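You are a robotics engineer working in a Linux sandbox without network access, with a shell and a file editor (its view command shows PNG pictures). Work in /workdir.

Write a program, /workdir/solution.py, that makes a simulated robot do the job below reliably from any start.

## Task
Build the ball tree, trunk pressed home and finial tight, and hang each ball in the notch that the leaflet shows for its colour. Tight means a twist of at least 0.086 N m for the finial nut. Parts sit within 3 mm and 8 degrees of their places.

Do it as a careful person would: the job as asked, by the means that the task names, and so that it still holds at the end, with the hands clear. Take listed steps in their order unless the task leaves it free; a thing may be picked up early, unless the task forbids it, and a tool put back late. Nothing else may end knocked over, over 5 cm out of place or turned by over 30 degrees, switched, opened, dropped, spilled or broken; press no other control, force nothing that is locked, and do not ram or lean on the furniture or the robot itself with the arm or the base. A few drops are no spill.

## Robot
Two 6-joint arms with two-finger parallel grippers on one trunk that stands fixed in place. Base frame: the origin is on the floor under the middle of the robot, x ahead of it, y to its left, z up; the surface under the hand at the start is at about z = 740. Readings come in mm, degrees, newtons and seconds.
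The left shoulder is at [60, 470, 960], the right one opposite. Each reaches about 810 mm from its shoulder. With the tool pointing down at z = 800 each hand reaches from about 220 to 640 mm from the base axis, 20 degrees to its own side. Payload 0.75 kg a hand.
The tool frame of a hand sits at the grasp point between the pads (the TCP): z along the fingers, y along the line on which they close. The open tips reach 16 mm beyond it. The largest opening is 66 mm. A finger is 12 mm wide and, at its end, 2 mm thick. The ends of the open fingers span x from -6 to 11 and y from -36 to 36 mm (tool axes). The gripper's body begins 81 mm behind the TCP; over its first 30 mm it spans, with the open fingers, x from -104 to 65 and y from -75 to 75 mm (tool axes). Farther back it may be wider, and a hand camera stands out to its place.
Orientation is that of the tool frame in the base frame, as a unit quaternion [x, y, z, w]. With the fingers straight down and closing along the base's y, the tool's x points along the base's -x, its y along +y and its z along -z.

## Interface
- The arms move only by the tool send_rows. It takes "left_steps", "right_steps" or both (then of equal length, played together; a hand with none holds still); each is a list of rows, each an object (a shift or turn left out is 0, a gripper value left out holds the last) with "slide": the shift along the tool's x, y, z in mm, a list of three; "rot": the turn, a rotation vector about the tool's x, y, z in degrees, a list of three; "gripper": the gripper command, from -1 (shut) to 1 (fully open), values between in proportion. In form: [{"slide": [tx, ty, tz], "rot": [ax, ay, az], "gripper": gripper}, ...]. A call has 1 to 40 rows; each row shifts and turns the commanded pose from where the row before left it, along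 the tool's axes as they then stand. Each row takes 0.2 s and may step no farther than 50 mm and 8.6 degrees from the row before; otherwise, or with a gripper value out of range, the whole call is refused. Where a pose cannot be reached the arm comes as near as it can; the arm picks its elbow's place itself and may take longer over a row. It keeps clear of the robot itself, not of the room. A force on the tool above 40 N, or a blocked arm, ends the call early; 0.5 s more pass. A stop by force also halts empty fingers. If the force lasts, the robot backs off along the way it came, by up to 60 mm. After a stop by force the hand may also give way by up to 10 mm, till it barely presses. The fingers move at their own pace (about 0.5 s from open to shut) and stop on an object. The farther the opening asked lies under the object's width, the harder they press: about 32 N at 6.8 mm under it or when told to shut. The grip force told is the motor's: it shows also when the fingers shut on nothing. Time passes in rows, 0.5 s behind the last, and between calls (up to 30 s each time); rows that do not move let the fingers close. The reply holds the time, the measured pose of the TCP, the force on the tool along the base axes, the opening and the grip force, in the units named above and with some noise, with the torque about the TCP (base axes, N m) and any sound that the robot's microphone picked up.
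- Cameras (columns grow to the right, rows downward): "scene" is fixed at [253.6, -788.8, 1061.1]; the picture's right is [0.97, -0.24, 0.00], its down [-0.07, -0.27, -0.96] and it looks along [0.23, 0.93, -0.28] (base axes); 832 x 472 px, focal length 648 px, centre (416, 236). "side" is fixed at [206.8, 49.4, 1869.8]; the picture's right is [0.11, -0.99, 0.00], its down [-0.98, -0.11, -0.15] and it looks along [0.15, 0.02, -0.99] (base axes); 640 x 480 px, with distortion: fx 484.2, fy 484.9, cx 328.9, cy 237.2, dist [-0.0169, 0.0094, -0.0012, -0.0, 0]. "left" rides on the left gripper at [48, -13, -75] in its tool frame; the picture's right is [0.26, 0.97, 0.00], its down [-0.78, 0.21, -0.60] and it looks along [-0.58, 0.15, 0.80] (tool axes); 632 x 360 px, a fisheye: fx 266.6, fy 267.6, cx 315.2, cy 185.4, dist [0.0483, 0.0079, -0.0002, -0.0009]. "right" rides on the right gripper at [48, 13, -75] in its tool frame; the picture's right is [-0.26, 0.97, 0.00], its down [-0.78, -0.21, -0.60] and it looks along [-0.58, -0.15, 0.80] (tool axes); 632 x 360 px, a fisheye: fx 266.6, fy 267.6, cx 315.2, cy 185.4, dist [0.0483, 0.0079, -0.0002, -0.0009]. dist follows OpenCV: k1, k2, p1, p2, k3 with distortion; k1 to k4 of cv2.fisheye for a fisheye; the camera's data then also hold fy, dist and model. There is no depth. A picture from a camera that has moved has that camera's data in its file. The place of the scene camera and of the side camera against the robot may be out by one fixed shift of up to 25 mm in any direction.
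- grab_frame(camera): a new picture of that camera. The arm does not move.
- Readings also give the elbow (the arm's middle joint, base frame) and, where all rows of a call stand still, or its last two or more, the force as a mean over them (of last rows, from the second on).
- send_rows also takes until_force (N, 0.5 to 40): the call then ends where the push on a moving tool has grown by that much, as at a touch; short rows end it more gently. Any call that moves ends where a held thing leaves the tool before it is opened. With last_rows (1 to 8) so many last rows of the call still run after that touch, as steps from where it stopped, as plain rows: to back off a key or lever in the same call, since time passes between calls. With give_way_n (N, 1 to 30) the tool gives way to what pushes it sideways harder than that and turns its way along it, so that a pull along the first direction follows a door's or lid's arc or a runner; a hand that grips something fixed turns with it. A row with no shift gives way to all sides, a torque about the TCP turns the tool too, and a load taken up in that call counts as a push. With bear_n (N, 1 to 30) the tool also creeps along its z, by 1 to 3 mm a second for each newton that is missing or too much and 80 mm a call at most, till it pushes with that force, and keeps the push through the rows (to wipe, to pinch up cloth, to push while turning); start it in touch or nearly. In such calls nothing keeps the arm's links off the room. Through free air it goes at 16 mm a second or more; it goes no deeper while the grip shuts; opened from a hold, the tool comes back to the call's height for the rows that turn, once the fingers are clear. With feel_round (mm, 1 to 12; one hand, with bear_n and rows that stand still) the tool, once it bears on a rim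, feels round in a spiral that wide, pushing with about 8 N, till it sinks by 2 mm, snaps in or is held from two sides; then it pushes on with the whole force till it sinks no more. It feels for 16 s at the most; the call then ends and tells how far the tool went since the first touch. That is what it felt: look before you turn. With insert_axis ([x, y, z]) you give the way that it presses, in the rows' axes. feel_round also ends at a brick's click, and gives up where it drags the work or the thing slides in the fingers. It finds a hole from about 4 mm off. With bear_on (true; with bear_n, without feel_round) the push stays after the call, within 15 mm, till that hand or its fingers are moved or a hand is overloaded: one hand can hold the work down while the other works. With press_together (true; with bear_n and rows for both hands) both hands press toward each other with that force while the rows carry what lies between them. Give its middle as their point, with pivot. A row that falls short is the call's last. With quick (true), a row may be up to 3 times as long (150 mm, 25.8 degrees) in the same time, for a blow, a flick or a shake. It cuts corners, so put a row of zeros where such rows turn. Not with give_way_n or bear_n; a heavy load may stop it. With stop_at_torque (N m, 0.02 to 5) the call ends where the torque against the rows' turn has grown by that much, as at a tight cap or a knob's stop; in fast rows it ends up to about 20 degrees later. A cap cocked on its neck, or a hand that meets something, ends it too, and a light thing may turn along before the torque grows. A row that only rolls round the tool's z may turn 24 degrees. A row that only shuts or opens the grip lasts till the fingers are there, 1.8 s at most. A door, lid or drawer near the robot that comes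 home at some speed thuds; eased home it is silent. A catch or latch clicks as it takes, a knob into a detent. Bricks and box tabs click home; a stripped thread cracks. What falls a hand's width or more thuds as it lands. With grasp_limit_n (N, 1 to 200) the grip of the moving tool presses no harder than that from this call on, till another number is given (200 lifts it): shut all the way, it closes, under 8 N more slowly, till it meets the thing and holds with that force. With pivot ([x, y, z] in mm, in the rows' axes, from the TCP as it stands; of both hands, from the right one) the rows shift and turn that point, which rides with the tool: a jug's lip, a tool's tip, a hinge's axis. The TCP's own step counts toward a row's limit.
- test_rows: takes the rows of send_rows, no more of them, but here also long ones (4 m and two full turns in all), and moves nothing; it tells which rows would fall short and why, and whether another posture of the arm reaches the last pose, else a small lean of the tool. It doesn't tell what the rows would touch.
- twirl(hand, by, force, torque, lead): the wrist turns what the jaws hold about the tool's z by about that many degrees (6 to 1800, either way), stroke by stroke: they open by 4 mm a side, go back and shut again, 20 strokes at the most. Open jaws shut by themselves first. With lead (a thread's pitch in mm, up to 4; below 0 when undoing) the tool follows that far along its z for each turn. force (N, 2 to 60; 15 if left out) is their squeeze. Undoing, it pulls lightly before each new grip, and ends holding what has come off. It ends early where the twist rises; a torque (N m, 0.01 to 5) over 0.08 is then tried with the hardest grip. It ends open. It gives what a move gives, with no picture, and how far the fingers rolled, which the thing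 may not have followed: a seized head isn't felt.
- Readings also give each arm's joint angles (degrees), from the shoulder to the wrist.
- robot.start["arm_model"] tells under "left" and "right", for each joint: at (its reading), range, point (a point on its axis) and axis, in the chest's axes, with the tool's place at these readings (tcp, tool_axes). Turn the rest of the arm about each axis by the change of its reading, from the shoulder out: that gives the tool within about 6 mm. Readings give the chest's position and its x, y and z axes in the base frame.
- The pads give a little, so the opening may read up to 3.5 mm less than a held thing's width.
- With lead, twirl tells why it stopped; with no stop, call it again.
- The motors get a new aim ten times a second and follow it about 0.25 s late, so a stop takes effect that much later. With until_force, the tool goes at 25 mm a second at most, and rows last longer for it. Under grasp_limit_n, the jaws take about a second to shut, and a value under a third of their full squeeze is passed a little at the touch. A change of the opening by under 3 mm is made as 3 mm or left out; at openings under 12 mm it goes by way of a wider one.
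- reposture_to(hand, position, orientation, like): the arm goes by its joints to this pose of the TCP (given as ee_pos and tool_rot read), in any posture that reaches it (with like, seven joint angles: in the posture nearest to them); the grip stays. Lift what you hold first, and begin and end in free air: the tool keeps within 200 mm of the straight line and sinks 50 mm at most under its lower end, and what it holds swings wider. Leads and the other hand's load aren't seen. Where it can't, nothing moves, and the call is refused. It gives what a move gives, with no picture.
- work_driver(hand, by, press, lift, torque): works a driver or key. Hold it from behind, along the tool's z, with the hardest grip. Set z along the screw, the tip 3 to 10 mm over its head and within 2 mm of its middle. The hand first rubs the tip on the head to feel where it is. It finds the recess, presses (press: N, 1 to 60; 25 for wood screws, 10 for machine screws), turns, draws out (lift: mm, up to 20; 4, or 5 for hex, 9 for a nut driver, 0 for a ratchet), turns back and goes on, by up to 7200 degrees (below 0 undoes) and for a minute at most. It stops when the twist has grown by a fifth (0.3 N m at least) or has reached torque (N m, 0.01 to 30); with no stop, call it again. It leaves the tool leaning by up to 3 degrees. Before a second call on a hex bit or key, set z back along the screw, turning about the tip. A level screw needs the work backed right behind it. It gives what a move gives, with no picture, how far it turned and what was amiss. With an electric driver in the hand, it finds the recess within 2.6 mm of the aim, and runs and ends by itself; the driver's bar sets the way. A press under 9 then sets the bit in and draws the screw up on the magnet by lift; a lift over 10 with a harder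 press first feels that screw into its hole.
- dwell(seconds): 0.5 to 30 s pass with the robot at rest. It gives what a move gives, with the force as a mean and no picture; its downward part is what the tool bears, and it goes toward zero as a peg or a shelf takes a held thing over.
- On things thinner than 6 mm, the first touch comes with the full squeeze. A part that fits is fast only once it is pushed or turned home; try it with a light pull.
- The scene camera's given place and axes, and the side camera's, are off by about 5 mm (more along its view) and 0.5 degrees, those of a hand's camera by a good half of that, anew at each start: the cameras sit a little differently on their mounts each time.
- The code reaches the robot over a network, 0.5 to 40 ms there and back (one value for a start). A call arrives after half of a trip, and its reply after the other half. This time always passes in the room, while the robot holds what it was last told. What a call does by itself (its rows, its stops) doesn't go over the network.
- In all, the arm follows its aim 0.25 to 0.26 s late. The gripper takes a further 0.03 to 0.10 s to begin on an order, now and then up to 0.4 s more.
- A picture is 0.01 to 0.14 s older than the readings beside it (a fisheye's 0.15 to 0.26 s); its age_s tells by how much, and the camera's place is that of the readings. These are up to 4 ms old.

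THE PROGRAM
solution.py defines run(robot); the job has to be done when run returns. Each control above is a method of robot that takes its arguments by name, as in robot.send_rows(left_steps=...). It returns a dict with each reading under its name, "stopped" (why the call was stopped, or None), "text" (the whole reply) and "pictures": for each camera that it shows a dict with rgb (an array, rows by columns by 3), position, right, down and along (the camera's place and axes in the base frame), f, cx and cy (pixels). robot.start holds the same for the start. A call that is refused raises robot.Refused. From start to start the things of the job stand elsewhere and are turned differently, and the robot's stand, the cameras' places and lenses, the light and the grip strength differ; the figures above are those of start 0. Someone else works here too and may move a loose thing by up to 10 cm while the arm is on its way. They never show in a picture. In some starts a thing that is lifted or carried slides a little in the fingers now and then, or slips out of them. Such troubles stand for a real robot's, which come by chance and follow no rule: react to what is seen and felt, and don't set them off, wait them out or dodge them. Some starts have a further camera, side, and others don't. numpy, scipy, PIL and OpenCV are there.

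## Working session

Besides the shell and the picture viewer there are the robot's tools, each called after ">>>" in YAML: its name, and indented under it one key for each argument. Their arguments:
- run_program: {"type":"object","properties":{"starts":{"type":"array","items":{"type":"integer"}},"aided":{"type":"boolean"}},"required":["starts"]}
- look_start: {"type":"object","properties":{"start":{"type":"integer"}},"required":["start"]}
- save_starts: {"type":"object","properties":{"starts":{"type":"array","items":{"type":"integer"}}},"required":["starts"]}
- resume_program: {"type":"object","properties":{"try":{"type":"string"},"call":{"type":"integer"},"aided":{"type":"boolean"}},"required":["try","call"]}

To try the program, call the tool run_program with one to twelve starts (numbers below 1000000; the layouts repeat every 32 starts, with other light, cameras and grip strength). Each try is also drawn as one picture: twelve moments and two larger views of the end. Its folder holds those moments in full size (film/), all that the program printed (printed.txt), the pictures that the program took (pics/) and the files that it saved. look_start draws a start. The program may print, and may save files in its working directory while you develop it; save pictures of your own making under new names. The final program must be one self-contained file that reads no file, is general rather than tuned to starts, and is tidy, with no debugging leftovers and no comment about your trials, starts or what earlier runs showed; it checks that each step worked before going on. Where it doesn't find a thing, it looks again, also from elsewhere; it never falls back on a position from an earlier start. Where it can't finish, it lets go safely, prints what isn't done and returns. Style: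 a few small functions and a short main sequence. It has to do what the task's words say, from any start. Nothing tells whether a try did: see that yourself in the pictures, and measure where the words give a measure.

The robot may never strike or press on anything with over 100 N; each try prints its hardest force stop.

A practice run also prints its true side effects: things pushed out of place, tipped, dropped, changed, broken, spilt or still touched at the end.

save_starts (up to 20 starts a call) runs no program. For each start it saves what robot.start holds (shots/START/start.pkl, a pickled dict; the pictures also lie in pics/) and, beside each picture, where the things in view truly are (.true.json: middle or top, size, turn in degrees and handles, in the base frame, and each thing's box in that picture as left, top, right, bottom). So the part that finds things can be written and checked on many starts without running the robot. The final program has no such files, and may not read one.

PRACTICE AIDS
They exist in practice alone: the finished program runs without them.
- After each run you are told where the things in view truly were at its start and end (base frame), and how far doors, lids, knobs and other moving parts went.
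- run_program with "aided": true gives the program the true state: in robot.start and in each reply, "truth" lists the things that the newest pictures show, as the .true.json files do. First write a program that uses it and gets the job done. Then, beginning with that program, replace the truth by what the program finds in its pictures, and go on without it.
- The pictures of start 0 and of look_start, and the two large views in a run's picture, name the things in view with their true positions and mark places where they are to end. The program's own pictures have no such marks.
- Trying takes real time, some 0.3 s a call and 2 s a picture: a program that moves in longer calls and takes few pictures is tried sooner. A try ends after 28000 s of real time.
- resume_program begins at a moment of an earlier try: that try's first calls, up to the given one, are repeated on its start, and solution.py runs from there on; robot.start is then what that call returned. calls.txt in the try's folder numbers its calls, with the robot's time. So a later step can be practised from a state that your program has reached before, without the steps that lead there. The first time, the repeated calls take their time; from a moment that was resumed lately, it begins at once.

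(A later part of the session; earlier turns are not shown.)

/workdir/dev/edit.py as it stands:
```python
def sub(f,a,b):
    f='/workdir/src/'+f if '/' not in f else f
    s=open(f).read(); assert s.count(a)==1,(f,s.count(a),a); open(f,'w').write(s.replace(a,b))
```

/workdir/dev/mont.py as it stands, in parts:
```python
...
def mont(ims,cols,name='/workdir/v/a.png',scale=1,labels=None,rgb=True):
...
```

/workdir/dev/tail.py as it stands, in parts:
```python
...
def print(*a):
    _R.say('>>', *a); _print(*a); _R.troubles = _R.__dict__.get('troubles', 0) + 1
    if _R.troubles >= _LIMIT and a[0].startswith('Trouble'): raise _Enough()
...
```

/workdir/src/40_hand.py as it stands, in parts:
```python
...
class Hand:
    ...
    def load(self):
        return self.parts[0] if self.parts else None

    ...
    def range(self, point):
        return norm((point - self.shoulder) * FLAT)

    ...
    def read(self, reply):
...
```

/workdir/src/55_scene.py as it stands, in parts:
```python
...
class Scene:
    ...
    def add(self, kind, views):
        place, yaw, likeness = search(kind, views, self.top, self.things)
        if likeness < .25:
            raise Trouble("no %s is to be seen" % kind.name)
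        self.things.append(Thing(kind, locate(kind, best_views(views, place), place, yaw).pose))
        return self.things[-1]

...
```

```bash
cd /workdir; cat src/20_camera.py src/30_outlines.py src/32_fit.py src/45_calibrate.py src/50_search.py
```

```text
# ---------------------------------------------------------------- pictures

CHANNELS = np.array([[1 / 3, 1 / 3, 1 / 3], [1, 0, -1], [-.5, 1, -.5]], np.float32)


def sample(image, uv, outside=0):
    flat = uv.reshape(-1, 2).astype(np.float32)
    padded = np.concatenate([flat, np.zeros((256 - len(flat) % 256, 2), np.float32)]).reshape(-1, 256, 2)
    found = cv2.remap(image, padded, None, cv2.INTER_LINEAR, borderMode=cv2.BORDER_CONSTANT, borderValue=outside)
    return found.reshape(padded.size // 2, -1)[:len(flat)].reshape(uv.shape[:-1] + image.shape[2:])


class View:
    """A picture from a hand's fisheye camera, with the joint readings at which it was taken."""

    def __init__(self, picture, hand):
        self.focal = np.array([picture["f"], picture["fy"]])
        self.centre = np.array([picture["cx"], picture["cy"]])
        self.bend = np.r_[np.array(picture["dist"])[::-1], 1]
        self.hand, self.q, self.rgb = hand, hand.q, picture["rgb"]
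        self.place()

    def smoothed(self):
        return cv2.GaussianBlur(self.rgb.astype(np.float32), (0, 0), .6)

    @cached_property
    def channels(self):
        """The light, redness, greenness and likeness to brass of each pixel."""
        return np.dstack([self.smoothed() @ CHANNELS.T, self.colour("brass", .8)])

    @property
    def tones(self):
        """The log warmth, green and light of each pixel."""
        return np.log(self.smoothed() + 5) @ CHANNELS[[1, 2, 0]].T

    @cached_property
    def hidden(self):
        """A mask of what is large, dark and grey: the fingers and the robot's trunk."""
        warm, green, light = np.moveaxis(cv2.GaussianBlur(self.tones, (0, 0), 1) - self.hand.table_tones, 2, 0)
        dark = ((light < -.4) & (abs(warm - .33) < .22) & (abs(green) < .1) | (light < -1.7)).astype(np.uint8)
        _, label, stats, _ = cv2.connectedComponentsWithStats(cv2.morphologyEx(dark, cv2.MORPH_OPEN, np.ones((3, 3))))
        return cv2.dilate(((stats[label, 4] > 1500) & (label > 0)).astype(np.float32), np.ones((5, 5)))

    @cached_property
    def masks(self):
        """A mask for each colour. Tones count from the table's, to undo any cast."""
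        warm, green, light = np.moveaxis(self.tones - self.hand.table_tones, 2, 0)
        masks = {"table": (abs(warm) < .17) & (abs(green) < .045),
                 "wood": (abs(warm - .93) < .24) & (abs(green - .05) < .07) & (light > -.7),
                 "green": (green > .13 + .15 * warm ** 2) & (light < .15),
                 "brass": np.clip((green - .035) / .1, 0, 1) * (warm > .55),
                 "red": (green < -.08) & (warm > .6),
                 "blue": (warm < -.2) | (warm < .4) & (green < -.055),
                 "yellow": (warm > 1.25) & (green > .24),
                 "cream": (warm > np.where(light > .4, .33, .47)) & (warm < .77) & (abs(green - .06) < .06) & (light > -.15)}
        return {name: (255 * mask).astype(np.uint8) for name, mask in masks.items()}

    def colour(self, name, blur=.1):
        return cv2.GaussianBlur(self.masks[name] / np.float32(255), (0, 0), blur)

    def place(self):
        self.tool = self.hand.true_pose(self.q)
        self.camera = self.tool @ self.hand.true_lens()
        self.eye = at(self.camera)

    def project(self, points):
        local = (points - self.eye) @ self.camera[:3, :3]
        r = norm(local[..., :2]) + 1e-9
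        t = np.minimum(np.arctan2(r, local[..., 2]), 1.6)
        return local[..., :2] * (t * np.polyval(self.bend, t * t) / r)[..., None] * self.focal + self.centre


# ---------------------------------------------------------------- outlines of the parts
# An outline is an array with a row for each point: place, tangent, outward direction and kind of edge.

WOOD, HOLE, BRASS, ANY, BY_FINGER = range(5)
BASE_HIGH, BOARD_HIGH, BLOCK_HIGH, HUB_HIGH, BEAD_HIGH = 28, 20, 26, 14, 32
TENON, COLLAR, SHANK_TOP, STUD_TOP = 20, 96, 186, 199
BALL, RING, RING_BORE, RING_UP, TAIL = 21, 15, 13.3, 40, 29
BOARD_HOLES = np.array([[x, y, 0] for x in (-102, -34, 34, 102) for y in (-36, 36)])
NUT_PROFILE = [(12, 0), (13.5, 3), (13.5, 13), (12.3, 21), (7.5, 29), (.5, 35)]


def outline(points, tangent, outward, kind):
    shape = points.shape
    return np.c_[points, np.broadcast_to(tangent, shape), np.broadcast_to(outward, shape), np.full(shape[0], kind)]


def moved(rows, pose):
    return np.c_[placed(pose, rows[:, :3]), rows[:, 3:6] @ pose[:3, :3].T, rows[:, 6:9] @ pose[:3, :3].T, rows[:, 9]]


def segment(a, b, outward, kind, step):
    n = max(2, int(norm(b - a) / step))
    return outline(a + np.outer(np.arange(1, n + 1) / (n + 1), b - a), unit(b - a), outward, kind)


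def circle(centre, radius, kind, n):
    out = spokes(n)
    return outline(centre + out * radius, np.cross(Z, out), -out if kind == HOLE else out, kind)


def square_hole(z, half):
    return np.concatenate([segment(Z * z + half * (a - b), Z * z + half * (a + b), -a, HOLE, 1.2)
                           for a, b in ((X, Y), (Y, X), (-X, Y), (-Y, X))])


def box(low, high, eye, step):
    corners = np.array([low, high], float)
    seen = np.array([eye < corners[0], eye > corners[1]])
    rows = [np.zeros((0, 10))]
    for k, u, v in itertools.product(range(3), (0, 1), (0, 1)):
        i, j = (k + 1) % 3, (k + 2) % 3
        if seen[u, i] != seen[v, j]:
            ends, out = corners.copy(), np.zeros(3)
            ends[:, i], ends[:, j], out[i], out[j] = corners[u, i], corners[v, j], 2 * u - 1, 2 * v - 1
            rows.append(segment(*ends, out, WOOD, step))
    return np.concatenate(rows)


def lathe(profile, eye, kind=WOOD, n=48, step=2):
    """The silhouette of a convex turned shape; its profile lists (radius, height) from the bottom up."""
    rz = np.array([(0, profile[0][1]), *profile, (0, profile[-1][1])], float)
    normal = unit(np.diff(rz, axis=0)[:, ::-1] * [1, -1])
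    out, rows = spokes(n), []
    seen = normal[:, :1] * (out @ eye - rz[:-1, :1]) + normal[:, 1:] * (eye[2] - rz[:-1, 1:]) > 0
    for i in range(1, len(rz) - 1):
        rim, mean = out[seen[i - 1] != seen[i]], normal[i - 1] + normal[i]
        rows.append(outline(rim * rz[i, 0] + Z * rz[i, 1], np.cross(Z, rim), rim * mean[0] + Z * mean[1], kind))
        c = (rz[i, 0] - normal[i, 1] * (eye[2] - rz[i, 1]) / (normal[i, 0] + 1e-9)) / (norm(eye[:2]) + 1e-9)
        for sign in (-1, 1) if abs(c) < 1 and i < len(rz) - 2 else ():
            e = axis(about(Z, heading(eye) + sign * np.degrees(np.arccos(c))), 0)
            ends = np.outer(rz[i:i + 2, 0], e) + np.outer(rz[i:i + 2, 1], Z)
            rows.append(segment(*ends, e * normal[i, 0] + Z * normal[i, 1], kind, step))
    return np.concatenate(rows)


def sphere(centre, radius, eye, n=48):
    axes, k = frame(eye - centre, [.3, .9, .1]), min(radius / norm(eye - centre), .99)
    out, sight = placed(axes, spokes(n)), axis(axes, 2)
    return outline(centre + radius * (out * np.sqrt(1 - k * k) + sight * k), np.cross(sight, out), out, ANY)


def behind_sphere(points, centre, radius, eye):
    way = unit(points - eye)
    along = np.minimum(way @ (centre - eye), norm(points - eye))
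    return norm(eye + way * along[:, None] - centre) < radius


def base_outline(eye):
    """Origin: the mouth of the socket."""
    return np.concatenate([lathe([(70, -24), (70, -3), (67, 0)], eye, n=96), square_hole(0, 7.2)])


def board_outline(eye):
    """Origin: the middle of the top."""
    return np.concatenate([box([-135, -66, -BOARD_HIGH], [135, 66, 0], eye, 6)]
                          + [circle(hole, 10.8, HOLE, 16) for hole in BOARD_HOLES])


def block_outline(eye):
    """Origin: the middle of the top."""
    return np.concatenate([box([-45, -45, -BLOCK_HIGH], [45, 45, 0], eye, 3), square_hole(0, 7.2)])


def trunk_outline(eye):
    """Origin: the shoulder above the tenon."""
    collar, top = circle(Z * COLLAR, 12, ANY, 32), SHANK_TOP - 1.6
    rows = [lathe([(12, 0), (12, COLLAR)], eye, ANY, 32, 6), collar[collar[:, :2] @ eye[:2] > 144],
            lathe([(2.9, SHANK_TOP), (2.9, STUD_TOP)], eye, ANY, n=12)]
    for a, b in zip(spokes(4), np.roll(spokes(4), 1, 0)):
        if max(a @ eye, b @ eye) > 5:
            rows.append(segment(5 * (a + b) + Z * 135, 5 * (a + b) + Z * top, a + b, BY_FINGER, 3))
            rows.append(segment(5 * (a + b) + Z * COLLAR, 5 * (a + b) + Z * 135, a + b, ANY, 5))
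        if a @ eye > 5:
            rows += [segment(half * (a - b) + Z * z, half * (a + b) + Z * z, Z, BY_FINGER, 1)
                     for half, z in ((5, top), (3.5, SHANK_TOP))]
    return np.concatenate(rows)


def arm_outline(eye):
    """Origin: the middle of the hub. The bar runs along x."""
    rows = [box([-13, -13, -7], [13, 13, 7], eye, 1.5), square_hole(7 * np.sign(eye[2]), 5.5)]
    for sign, (a, b) in itertools.product((-1, 1), ((20, 62), (78, 114), (130, 140))):
        piece = box([min(sign * a, sign * b), -3, -7], [max(sign * a, sign * b), 3, 5], eye, (b - a) / 9)
        rows.append(piece[(abs(piece[:, 3]) > .5) | (abs(piece[:, 0]) > 139)])
    return np.concatenate(rows)


def bead_outline(eye):
    """Origin: the middle."""
    ball, top = sphere(0 * Z, 20.3, eye), BEAD_HIGH / 2 * np.sign(eye[2])
    face = [circle(Z * top, 12.5, WOOD, 32), square_hole(top, 5.5)] if abs(eye[2]) > 25 else []
    return np.concatenate([ball[abs(ball[:, 2]) < BEAD_HIGH / 2]] + face)


def nut_outline(eye):
    """Origin: the middle. The tip points along z."""
    return lathe([(r, z - 14) for r, z in NUT_PROFILE], eye)


def ring_outline(eye):
    """Origin: the middle of the ring, whose axis is x. The ball lies along -z."""
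    out = np.roll(spokes(32), 1, axis=1)
    out = out[out[:, 2] > -.9]
    tangent, rows = np.cross(X, out), []
    across = unit(np.cross(tangent, out * RING - eye))
    for way in (across, -across):
        radius = np.where((way * out).sum(1) > 0, RING, RING_BORE)
        rows.append(outline(out * radius[:, None] + X * 2.2 * np.sign(way[:, :1]), tangent, way, BRASS))
    rows = np.concatenate(rows)
    return rows[~behind_sphere(rows[:, :3], -Z * RING_UP, BALL + 1, eye)]


def ball_outline(eye):
    return np.concatenate([ring_outline(eye), sphere(-Z * RING_UP, BALL, eye)])


def fingertips_outline(_):
    """Origin: the TCP of the open hand."""
    rows = []
    for side in (-1, 1):
        a, b, c, d = np.array([[-1.55, 33, 17.4], [8.9, 33, 17.4], [-12.1, 35.7, -14.6], [15, 48.1, -14.6]]) * [1, side, 1]
        rows += [segment(a, c, Y * side + .3 * X, HOLE, 2.4), segment(b, d, -Y * side - X, HOLE, 2.6),
                 segment(a, b, -Z, HOLE, 1.3)]
    return np.concatenate(rows)


# ---------------------------------------------------------------- fitting outlines to pictures

def find_edges(view, rows, reach):
    """Seeks an edge across each outline point: normals, pixels found, their weights, and what is in sight."""
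    points, kind = rows[:, :3], rows[:, 9:]
    uv = view.project(points)
    side = np.cross(rows[:, 3:6], points - view.eye)
    side = unit(side * np.sign((side * rows[:, 6:9]).sum(1))[:, None])
    tangent = unit(view.project(points + .2 * rows[:, 3:6]) - uv)
    normal = tangent[:, ::-1] * [1, -1]
    normal *= np.sign(((view.project(points + .2 * side) - uv) * normal).sum(1))[:, None]
    steps = np.arange(-reach - 1.5, reach + 1.6, .5)
    line = uv[:, None] + normal[:, None] * steps[:, None]
    profile = sum(sample(view.channels, line + tangent[:, None] * k) for k in (-1, 0, 1)) / 3
    fall = np.moveaxis(profile[:, :-4] - profile[:, 4:], 2, 0)
    light, red, green = fall[:3] / (profile[..., 0].mean(1)[:, None] + 15)
    size = np.sqrt(light ** 2 + red ** 2 + 2 * green ** 2)
    edge = np.select([kind == WOOD, kind == HOLE, kind == BRASS],
                     [np.maximum(red, 0) + .15 * size, light, np.maximum(.7 * red + green, .4 * fall[3])], size).clip(0)
    steps, hidden = steps[2:-2], sample(view.hidden, line[:, 2:-2], 2) > np.where(kind == BY_FINGER, 1.1, .1)
    peak = np.pad((edge[:, 1:-1] >= edge[:, :-2]) & (edge[:, 1:-1] > edge[:, 2:]), ((0, 0), (1, 1)))
    merit = (peak & ~hidden) * (np.minimum(edge, .35) + .1 * edge) * (1 - .5 * (steps / (reach + .5)) ** 2)
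    i, k = merit.argmax(1).clip(1, len(steps) - 2), np.arange(len(uv))
    a, b, c = edge[k, i - 1], edge[k, i], edge[k, i + 1]
    offset = steps[i] + .5 * np.clip(.5 * (a - c) / (a - 2 * b + c - 1e-9), -.5, .5)
    seen = ~hidden[:, len(steps) // 2]
    return normal, uv + normal * offset[:, None], np.clip((b - .04) / .16, 0, 1) * (merit[k, i] > 0) * seen, seen


class Fit:
    """The pose near a guess at which an outline meets the edges in some views, and a score from 0 to 1.

    The spread tells how far the guess may be out: mm along, then degrees about the axes of the pivot.
    """

    def __init__(self, views, shape, guess, spread, reaches=(8, 5, 3, 2, 2), pivot=None):
        prior, change = np.diag(1 / np.array(spread, float) ** 2), np.zeros(6)
        self.pose, self.pivot = guess, shift(at(guess)) if pivot is None else pivot
        for reach in reaches:
            slope, error, weight, seen = map(np.concatenate, zip(*[self.measure(v, shape, reach) for v in views]))
            step = np.zeros(6)
            for scale in (reach / 2, reach / 3, reach / 4, reach / 4):
                trust = weight / (1 + ((error - slope @ step) / scale) ** 2) ** 2 / max(.5, scale) ** 2
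                step = np.linalg.solve(slope.T @ (slope * trust[:, None]) + prior,
                                       slope.T @ (trust * error) - prior @ change)
            change += step
            self.pose = self.pivot @ shift(change[:3]) @ turn(change[3:]) @ inverse(self.pivot) @ guess
        self.good = weight * (abs(error - slope @ step) < 1 + .3 * (len(views) > 1))
        self.seen = seen.mean()
        self.score = self.good.sum() / max(seen.sum(), .25 * len(seen))
        self.match = self.good.sum() / max(seen.sum(), min(.25 * len(seen), 20))

    def measure(self, view, shape, reach):
        own = shape(placed(inverse(self.pose), view.eye))
        rows = moved(own, self.pose)
        normal, found, weight, seen = find_edges(view, rows, reach)
        self.rows, self.edges = own, (own[:, :3], normal, found)
        uv = view.project(rows[:, :3])
        slope = np.stack([((view.project(rows[:, :3] + .1 * axis(self.pivot, k)) - uv) * normal).sum(1) / .1
                          for k in range(3)], 1)
        slope = np.c_[slope, np.radians(np.cross(placed(inverse(self.pivot), rows[:, :3]), slope))]
        return slope, ((found - uv) * normal).sum(1), weight, seen


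# ---------------------------------------------------------------- the errors of the readings

ERROR_SPREAD = np.r_[1, 1, 1, 3, 3, 3, [3] * 3, [3] * 3, [.3] * 3]


def fingertip_sighting(view):
    view = copy.copy(view)
    view.hidden = 0 * view.hidden
    return view, None, Fit([view], fingertips_outline, view.tool, [3, 3, 3, .3, .3, .3], (16, 12, 8, 5, 3, 2, 2))


def calibrate(sightings):
    """Adjusts the hands' errors and the things' places until all sightings (view, thing, fit) agree."""
    views = list(dict.fromkeys(view for view, _, _ in sightings))
    hands = list(dict.fromkeys(view.hand for view in views))
    guesses = {thing: thing.pose for _, thing, _ in sightings if thing}
    sightings = sightings + [fingertip_sighting(next(v for v in views if v.hand is hand)) for hand in hands]
    edges = [[part[fit.good > .5][::2] for part in fit.edges] for _, _, fit in sightings]

    def misses(values):
        errors, moves = np.split(values, [15 * len(hands)])
        for hand, part in zip(hands, errors.reshape(-1, 15)):
            hand.errors = part * ERROR_SPREAD
        for thing, (x, y, z, yaw) in zip(guesses, moves.reshape(-1, 4)):
            level = thing.kind.level + z * (8 if thing.kind in BALL_KINDS else .2)
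            middle = placed(guesses[thing], thing.kind.middle) * FLAT + [30 * x, 30 * y, TABLE + level]
            thing.pose = thing.kind.posed(middle, about(Z, 10 * yaw) @ put_at(guesses[thing], 0 * Z))
        for view in views + [view for view, thing, _ in sightings if not thing]:
            view.place()
        return [((view.project(placed(thing.pose if thing else view.tool, points)) - found) * normal).sum(1)
                / np.sqrt(len(points) + 1) for (view, thing, _), (points, normal, found) in zip(sightings, edges)]

    start = np.concatenate([hand.errors / ERROR_SPREAD for hand in hands] + [np.zeros(4 * len(guesses))])
    misses(least_squares(lambda v: np.r_[5 * np.concatenate(misses(v)), v], start, loss="soft_l1", max_nfev=12).x)


# ---------------------------------------------------------------- finding things

CELL = 2.5
GRID = np.stack(np.meshgrid(np.arange(180, 920, CELL), np.arange(-620, 920, CELL), [TABLE], indexing="ij"), -1)[:, :, 0]


def learn_table_tones(hand, views):
    points = brick([300, -150, TABLE], [620, 550, TABLE], 10)
    tones = np.concatenate([sample(view.tones, view.project(points)) for view in views])
    hand.table_tones = np.median(tones[tones[:, 2] > np.percentile(tones[:, 2], 90) - .6], 0)


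def draw_hull(image, points):
    hull = cv2.convexHull(points.round().astype(np.int32))
    return cv2.polylines(cv2.fillConvexPoly(image, hull, 1), [hull], True, 1, 3)


def coverage(views, colour, points, known=()):
    """How much of a colour the views show at these points. What the known things hide counts as not seen."""
    total, weight = 0, 1e-3
    for view in views:
        hidden, uv, sight = view.hidden.copy(), view.project(points), view.eye - points
        for thing in known:
            draw_hull(hidden, view.project(thing.points))
        seen = (sample(hidden, uv, 1) == 0) * (sight[..., 2] * 300 / norm(sight) ** 2) ** 4
        total, weight = total + seen * sample(view.colour(colour), uv), weight + seen
    return (total / weight).astype(np.float32)


def colour_share(views, kind, middles):
    """How much of its colour the views show for a round thing with its middle at each of these places."""
    return coverage(views, kind.colour, middles[..., None, :] + globe(13)).mean(-1)


def stencil(kind, yaw):
    """A filter that is positive on a thing's footprint and negative on a rim around it."""
    points = placed(kind.posed(0 * Z, about(Z, yaw) @ kind.postures[0]), kind.body)[:, :2]
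    cells = ((points - 1.5 * unit(points)) / CELL).round().astype(int)
    half = abs(cells).max() + 8
    inside = np.zeros((2 * half + 1,) * 2, np.float32)
    inside[tuple((cells + half).T)] = 1
    inside = cv2.morphologyEx(inside, cv2.MORPH_CLOSE, np.ones((5, 5)))
    rim = cv2.dilate(inside, np.ones((11, 11))) - cv2.dilate(inside, np.ones((3, 3)))
    return inside / inside.sum() - rim / rim.sum()


def around(place, radius):
    distances = norm((GRID - place) * FLAT)
    return distances < distances.min() + radius


def search(kind, views, allowed, known=()):
    """The place and yaw at which the views show a footprint best, within the allowed cells, and how well."""
    rows, columns = np.nonzero(allowed)
    margin = int(norm(kind.body - kind.middle).max() / CELL) + 6
    window = tuple(slice(max(k.min() - margin, 0), k.max() + margin) for k in (rows, columns))
    points = GRID[window] + Z * kind.level
    known = [thing for thing in known if thing.kind.colour == kind.colour or thing.kind not in SUPPORTS]
    cover = coverage(views, kind.colour, points, known)
    peaks = [cv2.minMaxLoc(cv2.filter2D(cover, -1, stencil(kind, yaw), borderType=cv2.BORDER_CONSTANT),
                           allowed[window].astype(np.uint8))[1::2] + (yaw,) for yaw in kind.yaws]
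    likeness, (column, row), yaw = max(peaks)
    return points[row, column], yaw, likeness


def shows(view, thing):
    """The share of a thing that is in a view, if that is from near enough."""
    sight = view.eye - thing.middle
    return (sample(view.hidden, view.project(thing.points), 1) == 0).mean() * (norm(sight) < 520) * (angle(sight, Z) < 55)


def best_views(views, point, count=3):
    """The views that show a point from nearest and most freely."""
    def merit(view):
        sight = view.eye - point
        return (sample(view.hidden, view.project(point + 25 * spokes(12)), 1) == 0).mean() * sight[2] / norm(sight) ** 2
    return sorted(views, key=merit)[-count:]


def sphere_centre(views, colour, place):
    """The place near by at which a sphere's rim lies on the sharpest change of tone, with the colour inside it."""
    places = place + brick([-18, -18, -13], [18, 18, 23], 1.8)
    merit = -.002 * norm(places - place)
    for view in views:
        out = placed(frame(view.eye - place, [.3, .9, .1]), spokes(32))
        tones = np.dstack([view.tones, view.colour(colour, 1.2)])
        inside, outside = (sample(tones, view.project(places[:, None] + out * (BALL + side))) for side in (-1, 1))
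        step = inside - outside
        merit += (np.minimum(norm(step[..., :3] * [5, 10, 1.5]), 1) + .6 * step[..., 3]).mean(1)
    return at(Fit(views, lambda eye: sphere(0 * Z, BALL, eye), shift(places[merit.argmax()]), [2] * 6, (3, 2)).pose)


def brass_on_ring(views, poses):
    """From 0 to 1: how well the rings of balls at these poses cover the brass in the views."""
    rings, merit = placed(poses, RING_POINTS), 0
    for view in views:
        uv, sight = view.project(rings), placed(poses, -Z * RING_UP)[..., None, :] - view.eye
        unseen = (angle(rings - view.eye, sight) < np.degrees(BALL / norm(sight))) | (sample(view.hidden, uv, 1) > 0)
        brass, table = view.colour("brass", .8), view.colour("table", .8)
        glint = sample(table, view.project(placed(poses, .7 * RING_POINTS))) - sample(table, uv)
        merit += np.where(unseen, .3, np.maximum(sample(brass, uv), .7 * glint)).mean(-1)
    return merit / len(views) - (rings[..., 2].min(-1) < TABLE - 5)


WOBBLES = product(shift(-Z * RING_UP), turn(brick([-6, -6, -12], [6, 6, 12], 3.1)), shift(Z * RING_UP))


def locate_ball(views, starts):
    """The best fit of a ball near one of these poses. A few unlike ones that have brass on the ring are followed up."""
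    merit, fits = brass_on_ring(views, starts), []
    for _ in range(4):
        start = starts[merit.argmax()]
        merit[(norm(at(starts) - at(start)) < 9) & (abs(axis(starts, 0) @ axis(start, 0)) > .96)] = -1
        start = start @ WOBBLES[brass_on_ring(views, start @ WOBBLES).argmax()]
        fits.append(Fit(views, ball_outline, start, [2, 2, 2, 4, 4, 4], (4, 3, 2, 2)))
        edges = Fit(views, ring_outline, fits[-1].pose, [.1] * 6, (2,)).good.sum() / 58 / len(views)
        fits[-1].score = (edges + brass_on_ring(views, fits[-1].pose)) / 2
    return max(fits, key=lambda fit: fit.score)


def locate(kind, views, place, yaw=0):
    """The best fit of a loose thing whose middle is near the place, in whichever posture."""
    spread, reaches = [7, 7, 2, .5, .5, 20 if len(kind.postures) > 1 else 4], (12, 8, 6, 4, 2, 2)
    if kind.colour != "wood":
        place, spread, reaches = sphere_centre(views, kind.colour, place), [1.5, 1.5, 1.5, 1, 1, 20], (5, 4, 3, 2, 2)
    starts = kind.posed(place, about(Z, yaw) @ kind.postures)
    if kind in BALL_KINDS:
        return locate_ball(views, starts)
    fits = [Fit(views, kind.shape, start, spread, reaches) for start in starts]
    return max(fits, key=lambda fit: fit.good.sum() if kind is BEAD else fit.score)


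def table_top(views, known):
    """The cells of the table that are not under a large stranger such as the leaflet, and points on the walls."""
    bare = (coverage(views, "table", GRID) > .4).astype(np.uint8)
    _, _, stats, _ = cv2.connectedComponentsWithStats(cv2.erode(bare, np.ones((5, 5))))
    left, near, wide, deep, _ = stats[1 + stats[1:, 4].argmax()]
    for thing in known:
        draw_hull(bare, (thing.points - GRID[0, 0])[:, 1::-1] / CELL)
    top = np.zeros_like(bare)
    top[near:near + deep, left:left + wide] = cv2.morphologyEx(bare, cv2.MORPH_CLOSE, np.ones((35, 35)))[
        near:near + deep, left:left + wide]
    border = cv2.morphologyEx(top, cv2.MORPH_GRADIENT, np.ones((4, 4)))
    border[:near + 20], border[:, :left + 20] = 0, 0
    feet = GRID[::3, ::3][border[::3, ::3] > 0]
    return cv2.erode(top, np.ones((3, 25))) > 0, np.concatenate([feet + (Z + .4 * X) * height for height in range(0, 420, 10)])
```

```bash
cd /workdir; cat src/*.py > /tmp/all.py; python - <<'E'
import re,collections,ast
s=open('/tmp/all.py').read()
t=ast.parse(s)
names=collections.Counter(re.findall(r'[A-Za-z_]\w*',re.sub(r'""".*?"""|#.*','',s,flags=re.S if 0 else 0)))
defs=set()
for n in ast.walk(t):
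    if isinstance(n,(ast.FunctionDef,ast.ClassDef)): defs.add(n.name)
    if isinstance(n,ast.Name) and isinstance(n.ctx,ast.Store): defs.add(n.id)
    if isinstance(n,ast.Attribute) and isinstance(n.ctx,ast.Store): defs.add(n.attr)
    if isinstance(n,ast.arg): defs.add(n.arg)
print([d for d in defs if names[d]<2])
L=s.split('\n'); print(collections.Counter(len(l)//5*5 for l in L if len(l)>115))
for f in ast.walk(t):
    if isinstance(f,ast.FunctionDef):
        st={n.id for n in ast.walk(f) if isinstance(n,ast.Name) and isinstance(n.ctx,ast.Store)}|{a.arg for a in f.args.args}
        ld={n.id for n in ast.walk(f) if isinstance(n,ast.Name) and isinstance(n.ctx,ast.Load)}
        if st-ld-{'_','self'}: print(f.name,st-ld-{'_','self'})
        if f.end_lineno-f.lineno>24: print('long',f.name,f.end_lineno-f.lineno)
E
python -m pyflakes /tmp/all.py 2>&1 | head
```

```text
['run']
Counter({115: 32, 120: 17, 125: 6, 130: 1})
long best_put 27
on_table {'scene'}
long bring 26
screw_stroke {'nut'}
python3.13: No module named pyflakes
```

```bash
cd /workdir; ls shots | head -50 | tr '\n' ' '; ls shots/3 shots/3/pics; python - <<'E'
import json,glob
for f in sorted(glob.glob('/workdir/shots/3/pics/*.true.json'))[:4]:
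    d=json.load(open(f)); print(f, [t['name'] for t in (d if isinstance(d,list) else d.get('things'))])
E
ls dev v; grep -il leaflet dev/*.py old/* 2>/dev/null
```

```text
0 1 10 11 12 13 14 15 16 17 18 19 2 20 21 22 23 24 25 26 27 28 29 3 30 31 4 5 6 7 8 9 shots/3:
pics
start.pkl

shots/3/pics:
000_left.json
000_left.png
000_left.true.json
000_right.json
000_right.png
000_right.true.json
000_scene.json
000_scene.png
000_scene.true.json
000_side.json
000_side.png
000_side.true.json
/workdir/shots/3/pics/000_left.true.json ['tree base', 'notched arm', 'green bead', 'red ball', 'red ball', 'cream ball', 'cream ball', 'notched arm', 'green bead', 'blue ball', 'blue ball', 'yellow ball', 'yellow ball', 'tree trunk', 'finial nut', 'ball board']
/workdir/shots/3/pics/000_right.true.json ['tree base', 'notched arm', 'green bead', 'red ball', 'red ball', 'cream ball', 'cream ball', 'notched arm', 'green bead', 'blue ball', 'blue ball', 'yellow ball', 'yellow ball', 'tree trunk', 'finial nut', 'ball board']
/workdir/shots/3/pics/000_scene.true.json ['tree base', 'notched arm', 'green bead', 'red ball', 'red ball', 'cream ball', 'cream ball', 'notched arm', 'green bead', 'blue ball', 'blue ball', 'yellow ball', 'yellow ball', 'tree trunk', 'finial nut', 'ball board']
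/workdir/shots/3/pics/000_side.true.json ['tree base', 'notched arm', 'green bead', 'red ball', 'red ball', 'cream ball', 'cream ball', 'notched arm', 'green bead', 'blue ball', 'blue ball', 'yellow ball', 'yellow ball', 'tree trunk', 'finial nut', 'ball board']
dev:
__pycache__
cal.pk
dry.py
dry2.py
dry3.py
ed.py
edit.py
exset.py
exshow.py
extest.py
fr.py
fric.pk
fric.py
fric2.py
fric3.py
fric4.py
fric5.py
fric6.py
fric7.py
fric8.py
fric9.py
hung.py
ihseq.py
ihshow.py
inhand.py
lib.py
mk.sh
mont.py
ov.py
percep.py
reex.py
tail.py
tl.py
tr.sh
x1.py

v:
a.png
b.png
s0.png
s1.png
```

```bash
cd /workdir; cat dev/mont.py; python - <<'E'
import cv2,glob,numpy as np,os,sys
sys.path.insert(0,'dev')
from mont import mont
ims=[];lab=[]
for s in (3,7,18,29):
    for c in ('side','scene'):
        f='shots/%d/pics/000_%s.png'%(s,c)
        if os.path.exists(f): ims.append(cv2.resize(cv2.imread(f)[...,::-1],(640,420))); lab.append('%d %s'%(s,c))
mont(ims,2,labels=lab)
E
```

```text
import cv2,numpy as np,pickle,glob
def load(n): return pickle.load(open(glob.glob('/workdir/runs/%03d_*/log.pkl'%n)[0],'rb'))
def mont(ims,cols,name='/workdir/v/a.png',scale=1,labels=None,rgb=True):
    out=[]
    for i,im in enumerate(ims):
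        im=np.ascontiguousarray(im[...,::-1] if rgb else im)
        if scale!=1: im=cv2.resize(im,None,fx=scale,fy=scale,interpolation=cv2.INTER_AREA if scale<1 else cv2.INTER_CUBIC)
        else: im=im.copy()
        cv2.putText(im,str(labels[i] if labels else i),(3,14),0,.5,(0,255,255),1)
        out.append(im)
    H=max(o.shape[0] for o in out); W=max(o.shape[1] for o in out)
    out=[cv2.copyMakeBorder(o,0,H-o.shape[0],0,W-o.shape[1],0) for o in out]
    while len(out)%cols: out.append(np.zeros_like(out[0]))
    cv2.imwrite(name,np.vstack([np.hstack(out[i:i+cols]) for i in range(0,len(out),cols)]))
```

View /workdir/v/a.png

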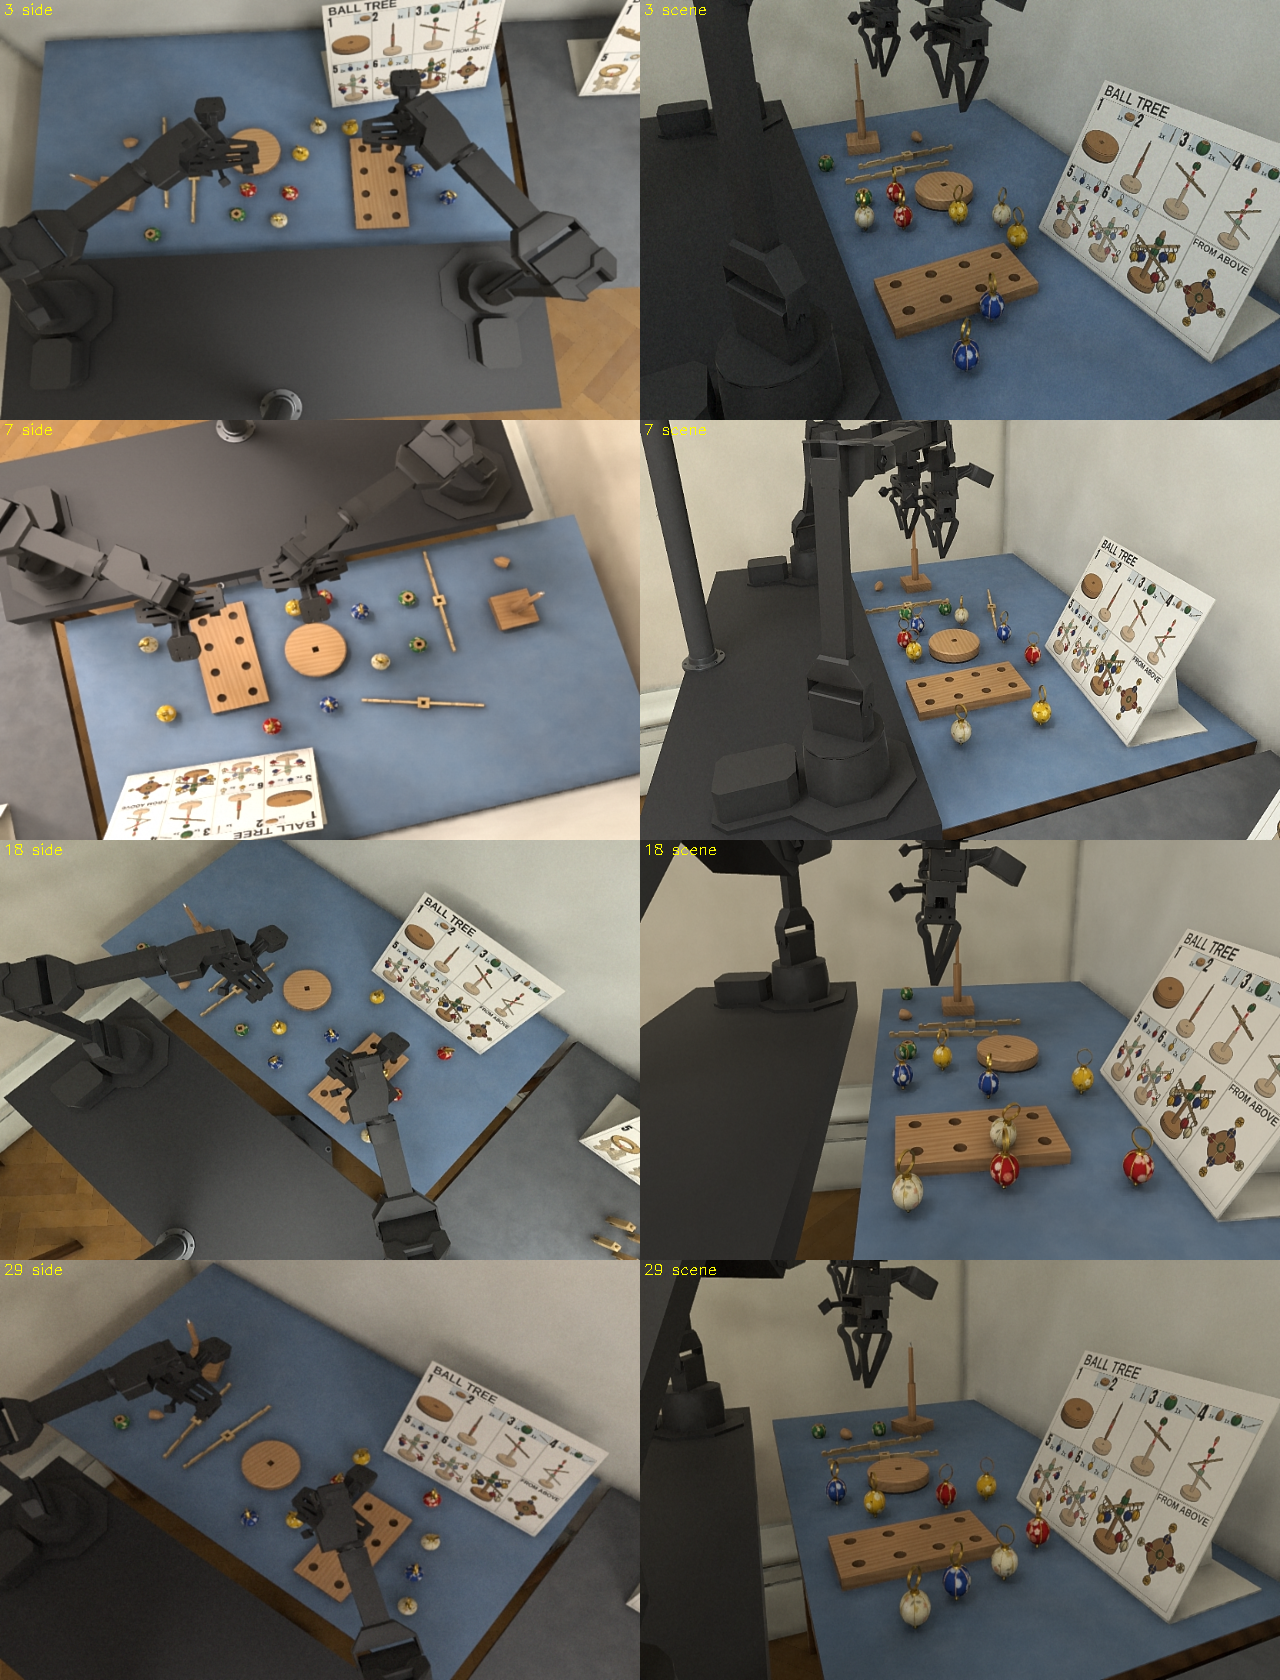

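```bash
cd /workdir; python - <<'E'
import cv2,glob,numpy as np,os,sys
sys.path.insert(0,'dev')
from mont import mont
def quad(im):
    g=im.astype(int); w=((g.min(2)>np.percentile(g.min(2),60))).astype(np.uint8); return w
ref=cv2.imread('shots/3/pics/000_scene.png'); H0,W0=ref.shape[:2]
q=np.float32([[1105-640,82],[1300-640,148],[1215-640,362],[1040-640,230]])*[W0/640,H0/420]
M=cv2.getPerspectiveTransform(q.astype(np.float32),np.float32([[0,0],[600,0],[600,420],[0,420]]))
R=cv2.warpPerspective(ref,M,(600,420),flags=cv2.INTER_CUBIC)
sift=cv2.SIFT_create(); mask=np.zeros(ref.shape[:2],np.uint8); cv2.fillConvexPoly(mask,q.astype(np.int32),1)
up=lambda i:cv2.resize(i,None,fx=2,fy=2,interpolation=cv2.INTER_CUBIC)
k0,d0=sift.detectAndCompute(up(ref),up(mask))
ims=[];lab=[]
for s in range(32):
    best=None
    for c in ('scene','side','right'):
        f='shots/%d/pics/000_%s.png'%(s,c)
        if not os.path.exists(f): continue
        im=cv2.imread(f); k,d=sift.detectAndCompute(up(im),None)
        m=[a for a,b in cv2.BFMatcher().knnMatch(d0,d,k=2) if a.distance<.8*b.distance]
        if len(m)<8: continue
        H,inl=cv2.findHomography(np.float32([k[a.trainIdx].pt for a in m])/2,np.float32([k0[a.queryIdx].pt for a in m])/2,cv2.RANSAC,2)
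        if H is not None and (best is None or inl.sum()>best[0]): best=(inl.sum(),cv2.warpPerspective(im,M@H,(600,420),flags=cv2.INTER_CUBIC))
    if best: ims.append(best[1][235:420,280:600,::-1]); lab.append('%d/%d'%(s,best[0]))
mont(ims,5,labels=lab)
E
```

```text
(no output)
```

View /workdir/v/a.png

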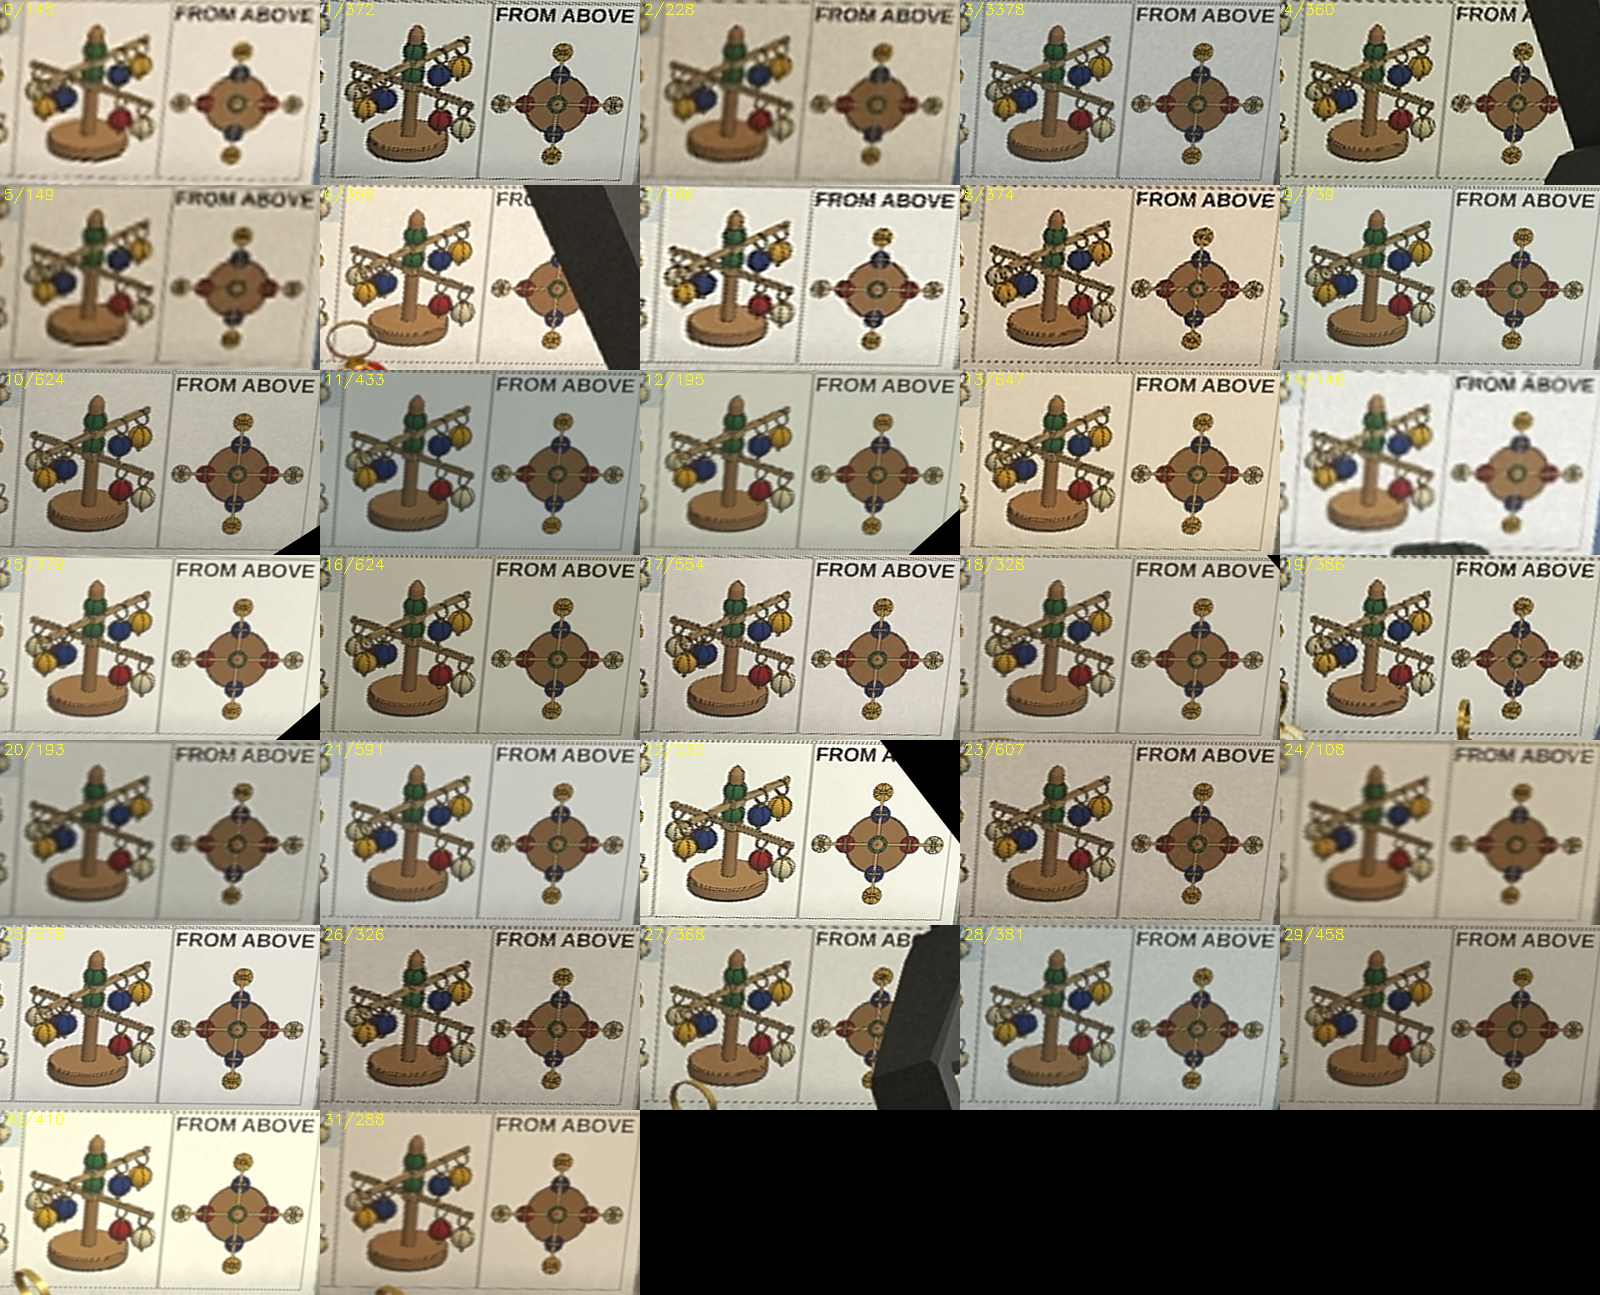

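```bash
cd /workdir; cat dev/ed.py; awk 'length>120 {print FILENAME":"FNR": "$0}' src/*.py
```

```text
import sys,re; sys.path.insert(0,'/workdir/dev')
from edit import sub
def cut(f,a,b,new):
    p='/workdir/src/'+f; s=open(p).read(); i=s.index(a); j=s.index(b,i) if b else len(s); open(p,'w').write(s[:i]+new+s[j:])
def rep(f,a,b):
    p='/workdir/src/'+f; s=open(p).read(); assert s.count(a)==1,(f,a,s.count(a)); open(p,'w').write(s.replace(a,b))
src/20_camera.py:57:                  "cream": (warm > np.where(light > .4, .33, .47)) & (warm < .77) & (abs(green - .06) < .06) & (light > -.15)}
src/30_outlines.py:153:         a, b, c, d = np.array([[-1.55, 33, 17.4], [8.9, 33, 17.4], [-12.1, 35.7, -14.6], [15, 48.1, -14.6]]) * [1, side, 1]
src/35_things.py:41: BALL_POSTURES = np.r_[about(Z, range(0, 180, 10)), product(about(Z, range(0, 360, 8)), BALL_TILTS, about(Z, range(0, 180, 15)))]
src/35_things.py:46: BOARD = Kind("board", board_outline, brick([-135, -66, -BOARD_HIGH], [135, 66, 0], 8), BOARD_HIGH, yaws=range(0, 180, 3))
src/50_search.py:71:     return (sample(view.hidden, view.project(thing.points), 1) == 0).mean() * (norm(sight) < 520) * (angle(sight, Z) < 55)
src/50_search.py:148:     return cv2.erode(top, np.ones((3, 25))) > 0, np.concatenate([feet + (Z + .4 * X) * height for height in range(0, 420, 10)])
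src/55_scene.py:22:         poses = hand.facing(target, downward(hand.bearing(target) + swing + twist, lean, roll), np.arange(300, 500, 15.0))
src/60_plan.py:19:         self.point, self.width, self.opening, self.force, self.cost, self.bend = point, width, opening, force, cost, bend
src/60_plan.py:40: SPHERE_GRIPS = Grips(-Z * RING_UP, axis(product(about(Z, range(0, 360, 15)), about(Y, range(-60, 61, 20))), 0), 7, 42, 58,
src/60_plan.py:54:     def __init__(self, holder, sites, turns, entry, handles, costs=0, lead=0 * Z, leeway=8, paces=(6, 2.5, 9), keeps=True):
src/60_plan.py:115:     g, m = np.unravel_index(np.argsort(hopes)[:min(np.isfinite(hopes).sum(), 200_000 // len(places.sites))], tools.shape[:2])
src/60_plan.py:161:     return Places(holder, np.eye(4), about(Z, range(0, 360, 90)), np.outer([55, TENON + 7, TENON - 8, 3], Z), HANDLES[TRUNK],
src/60_plan.py:259:     costs = (np.interp(reach, [0, 280, 360, 420, 490, 620, 900], [2000, 40, 0, 0, 35, 200 if scene.bare else 3000, 9000])
src/70_look.py:11:     """A fit of a load that has moved in the fingers by one of the changes, if it beats the best so far by the margin."""
src/70_look.py:52:         fits = [Fit(views, arm.own_outline, start, [.7, .7, .7, .3, .3, 2], WIDE[1:]) for start in arm.pose @ about(Z, swings)]
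src/80_moves.py:8:     opening = max(np.linspace(grips.opening, OPEN, 4), key=lambda wide: hand.clearance(thing.pose @ way, wide, room).min())
src/80_moves.py:249:             if not thing.holder and not on_its_tail(thing) and move_aside(scene, filter(on_its_tail, neighbours(scene, thing, 4))):
src/90_job.py:178:         rest = [thing.kind.name for thing in scene.things if thing.kind not in SUPPORTS and thing.root is not scene.base]
```

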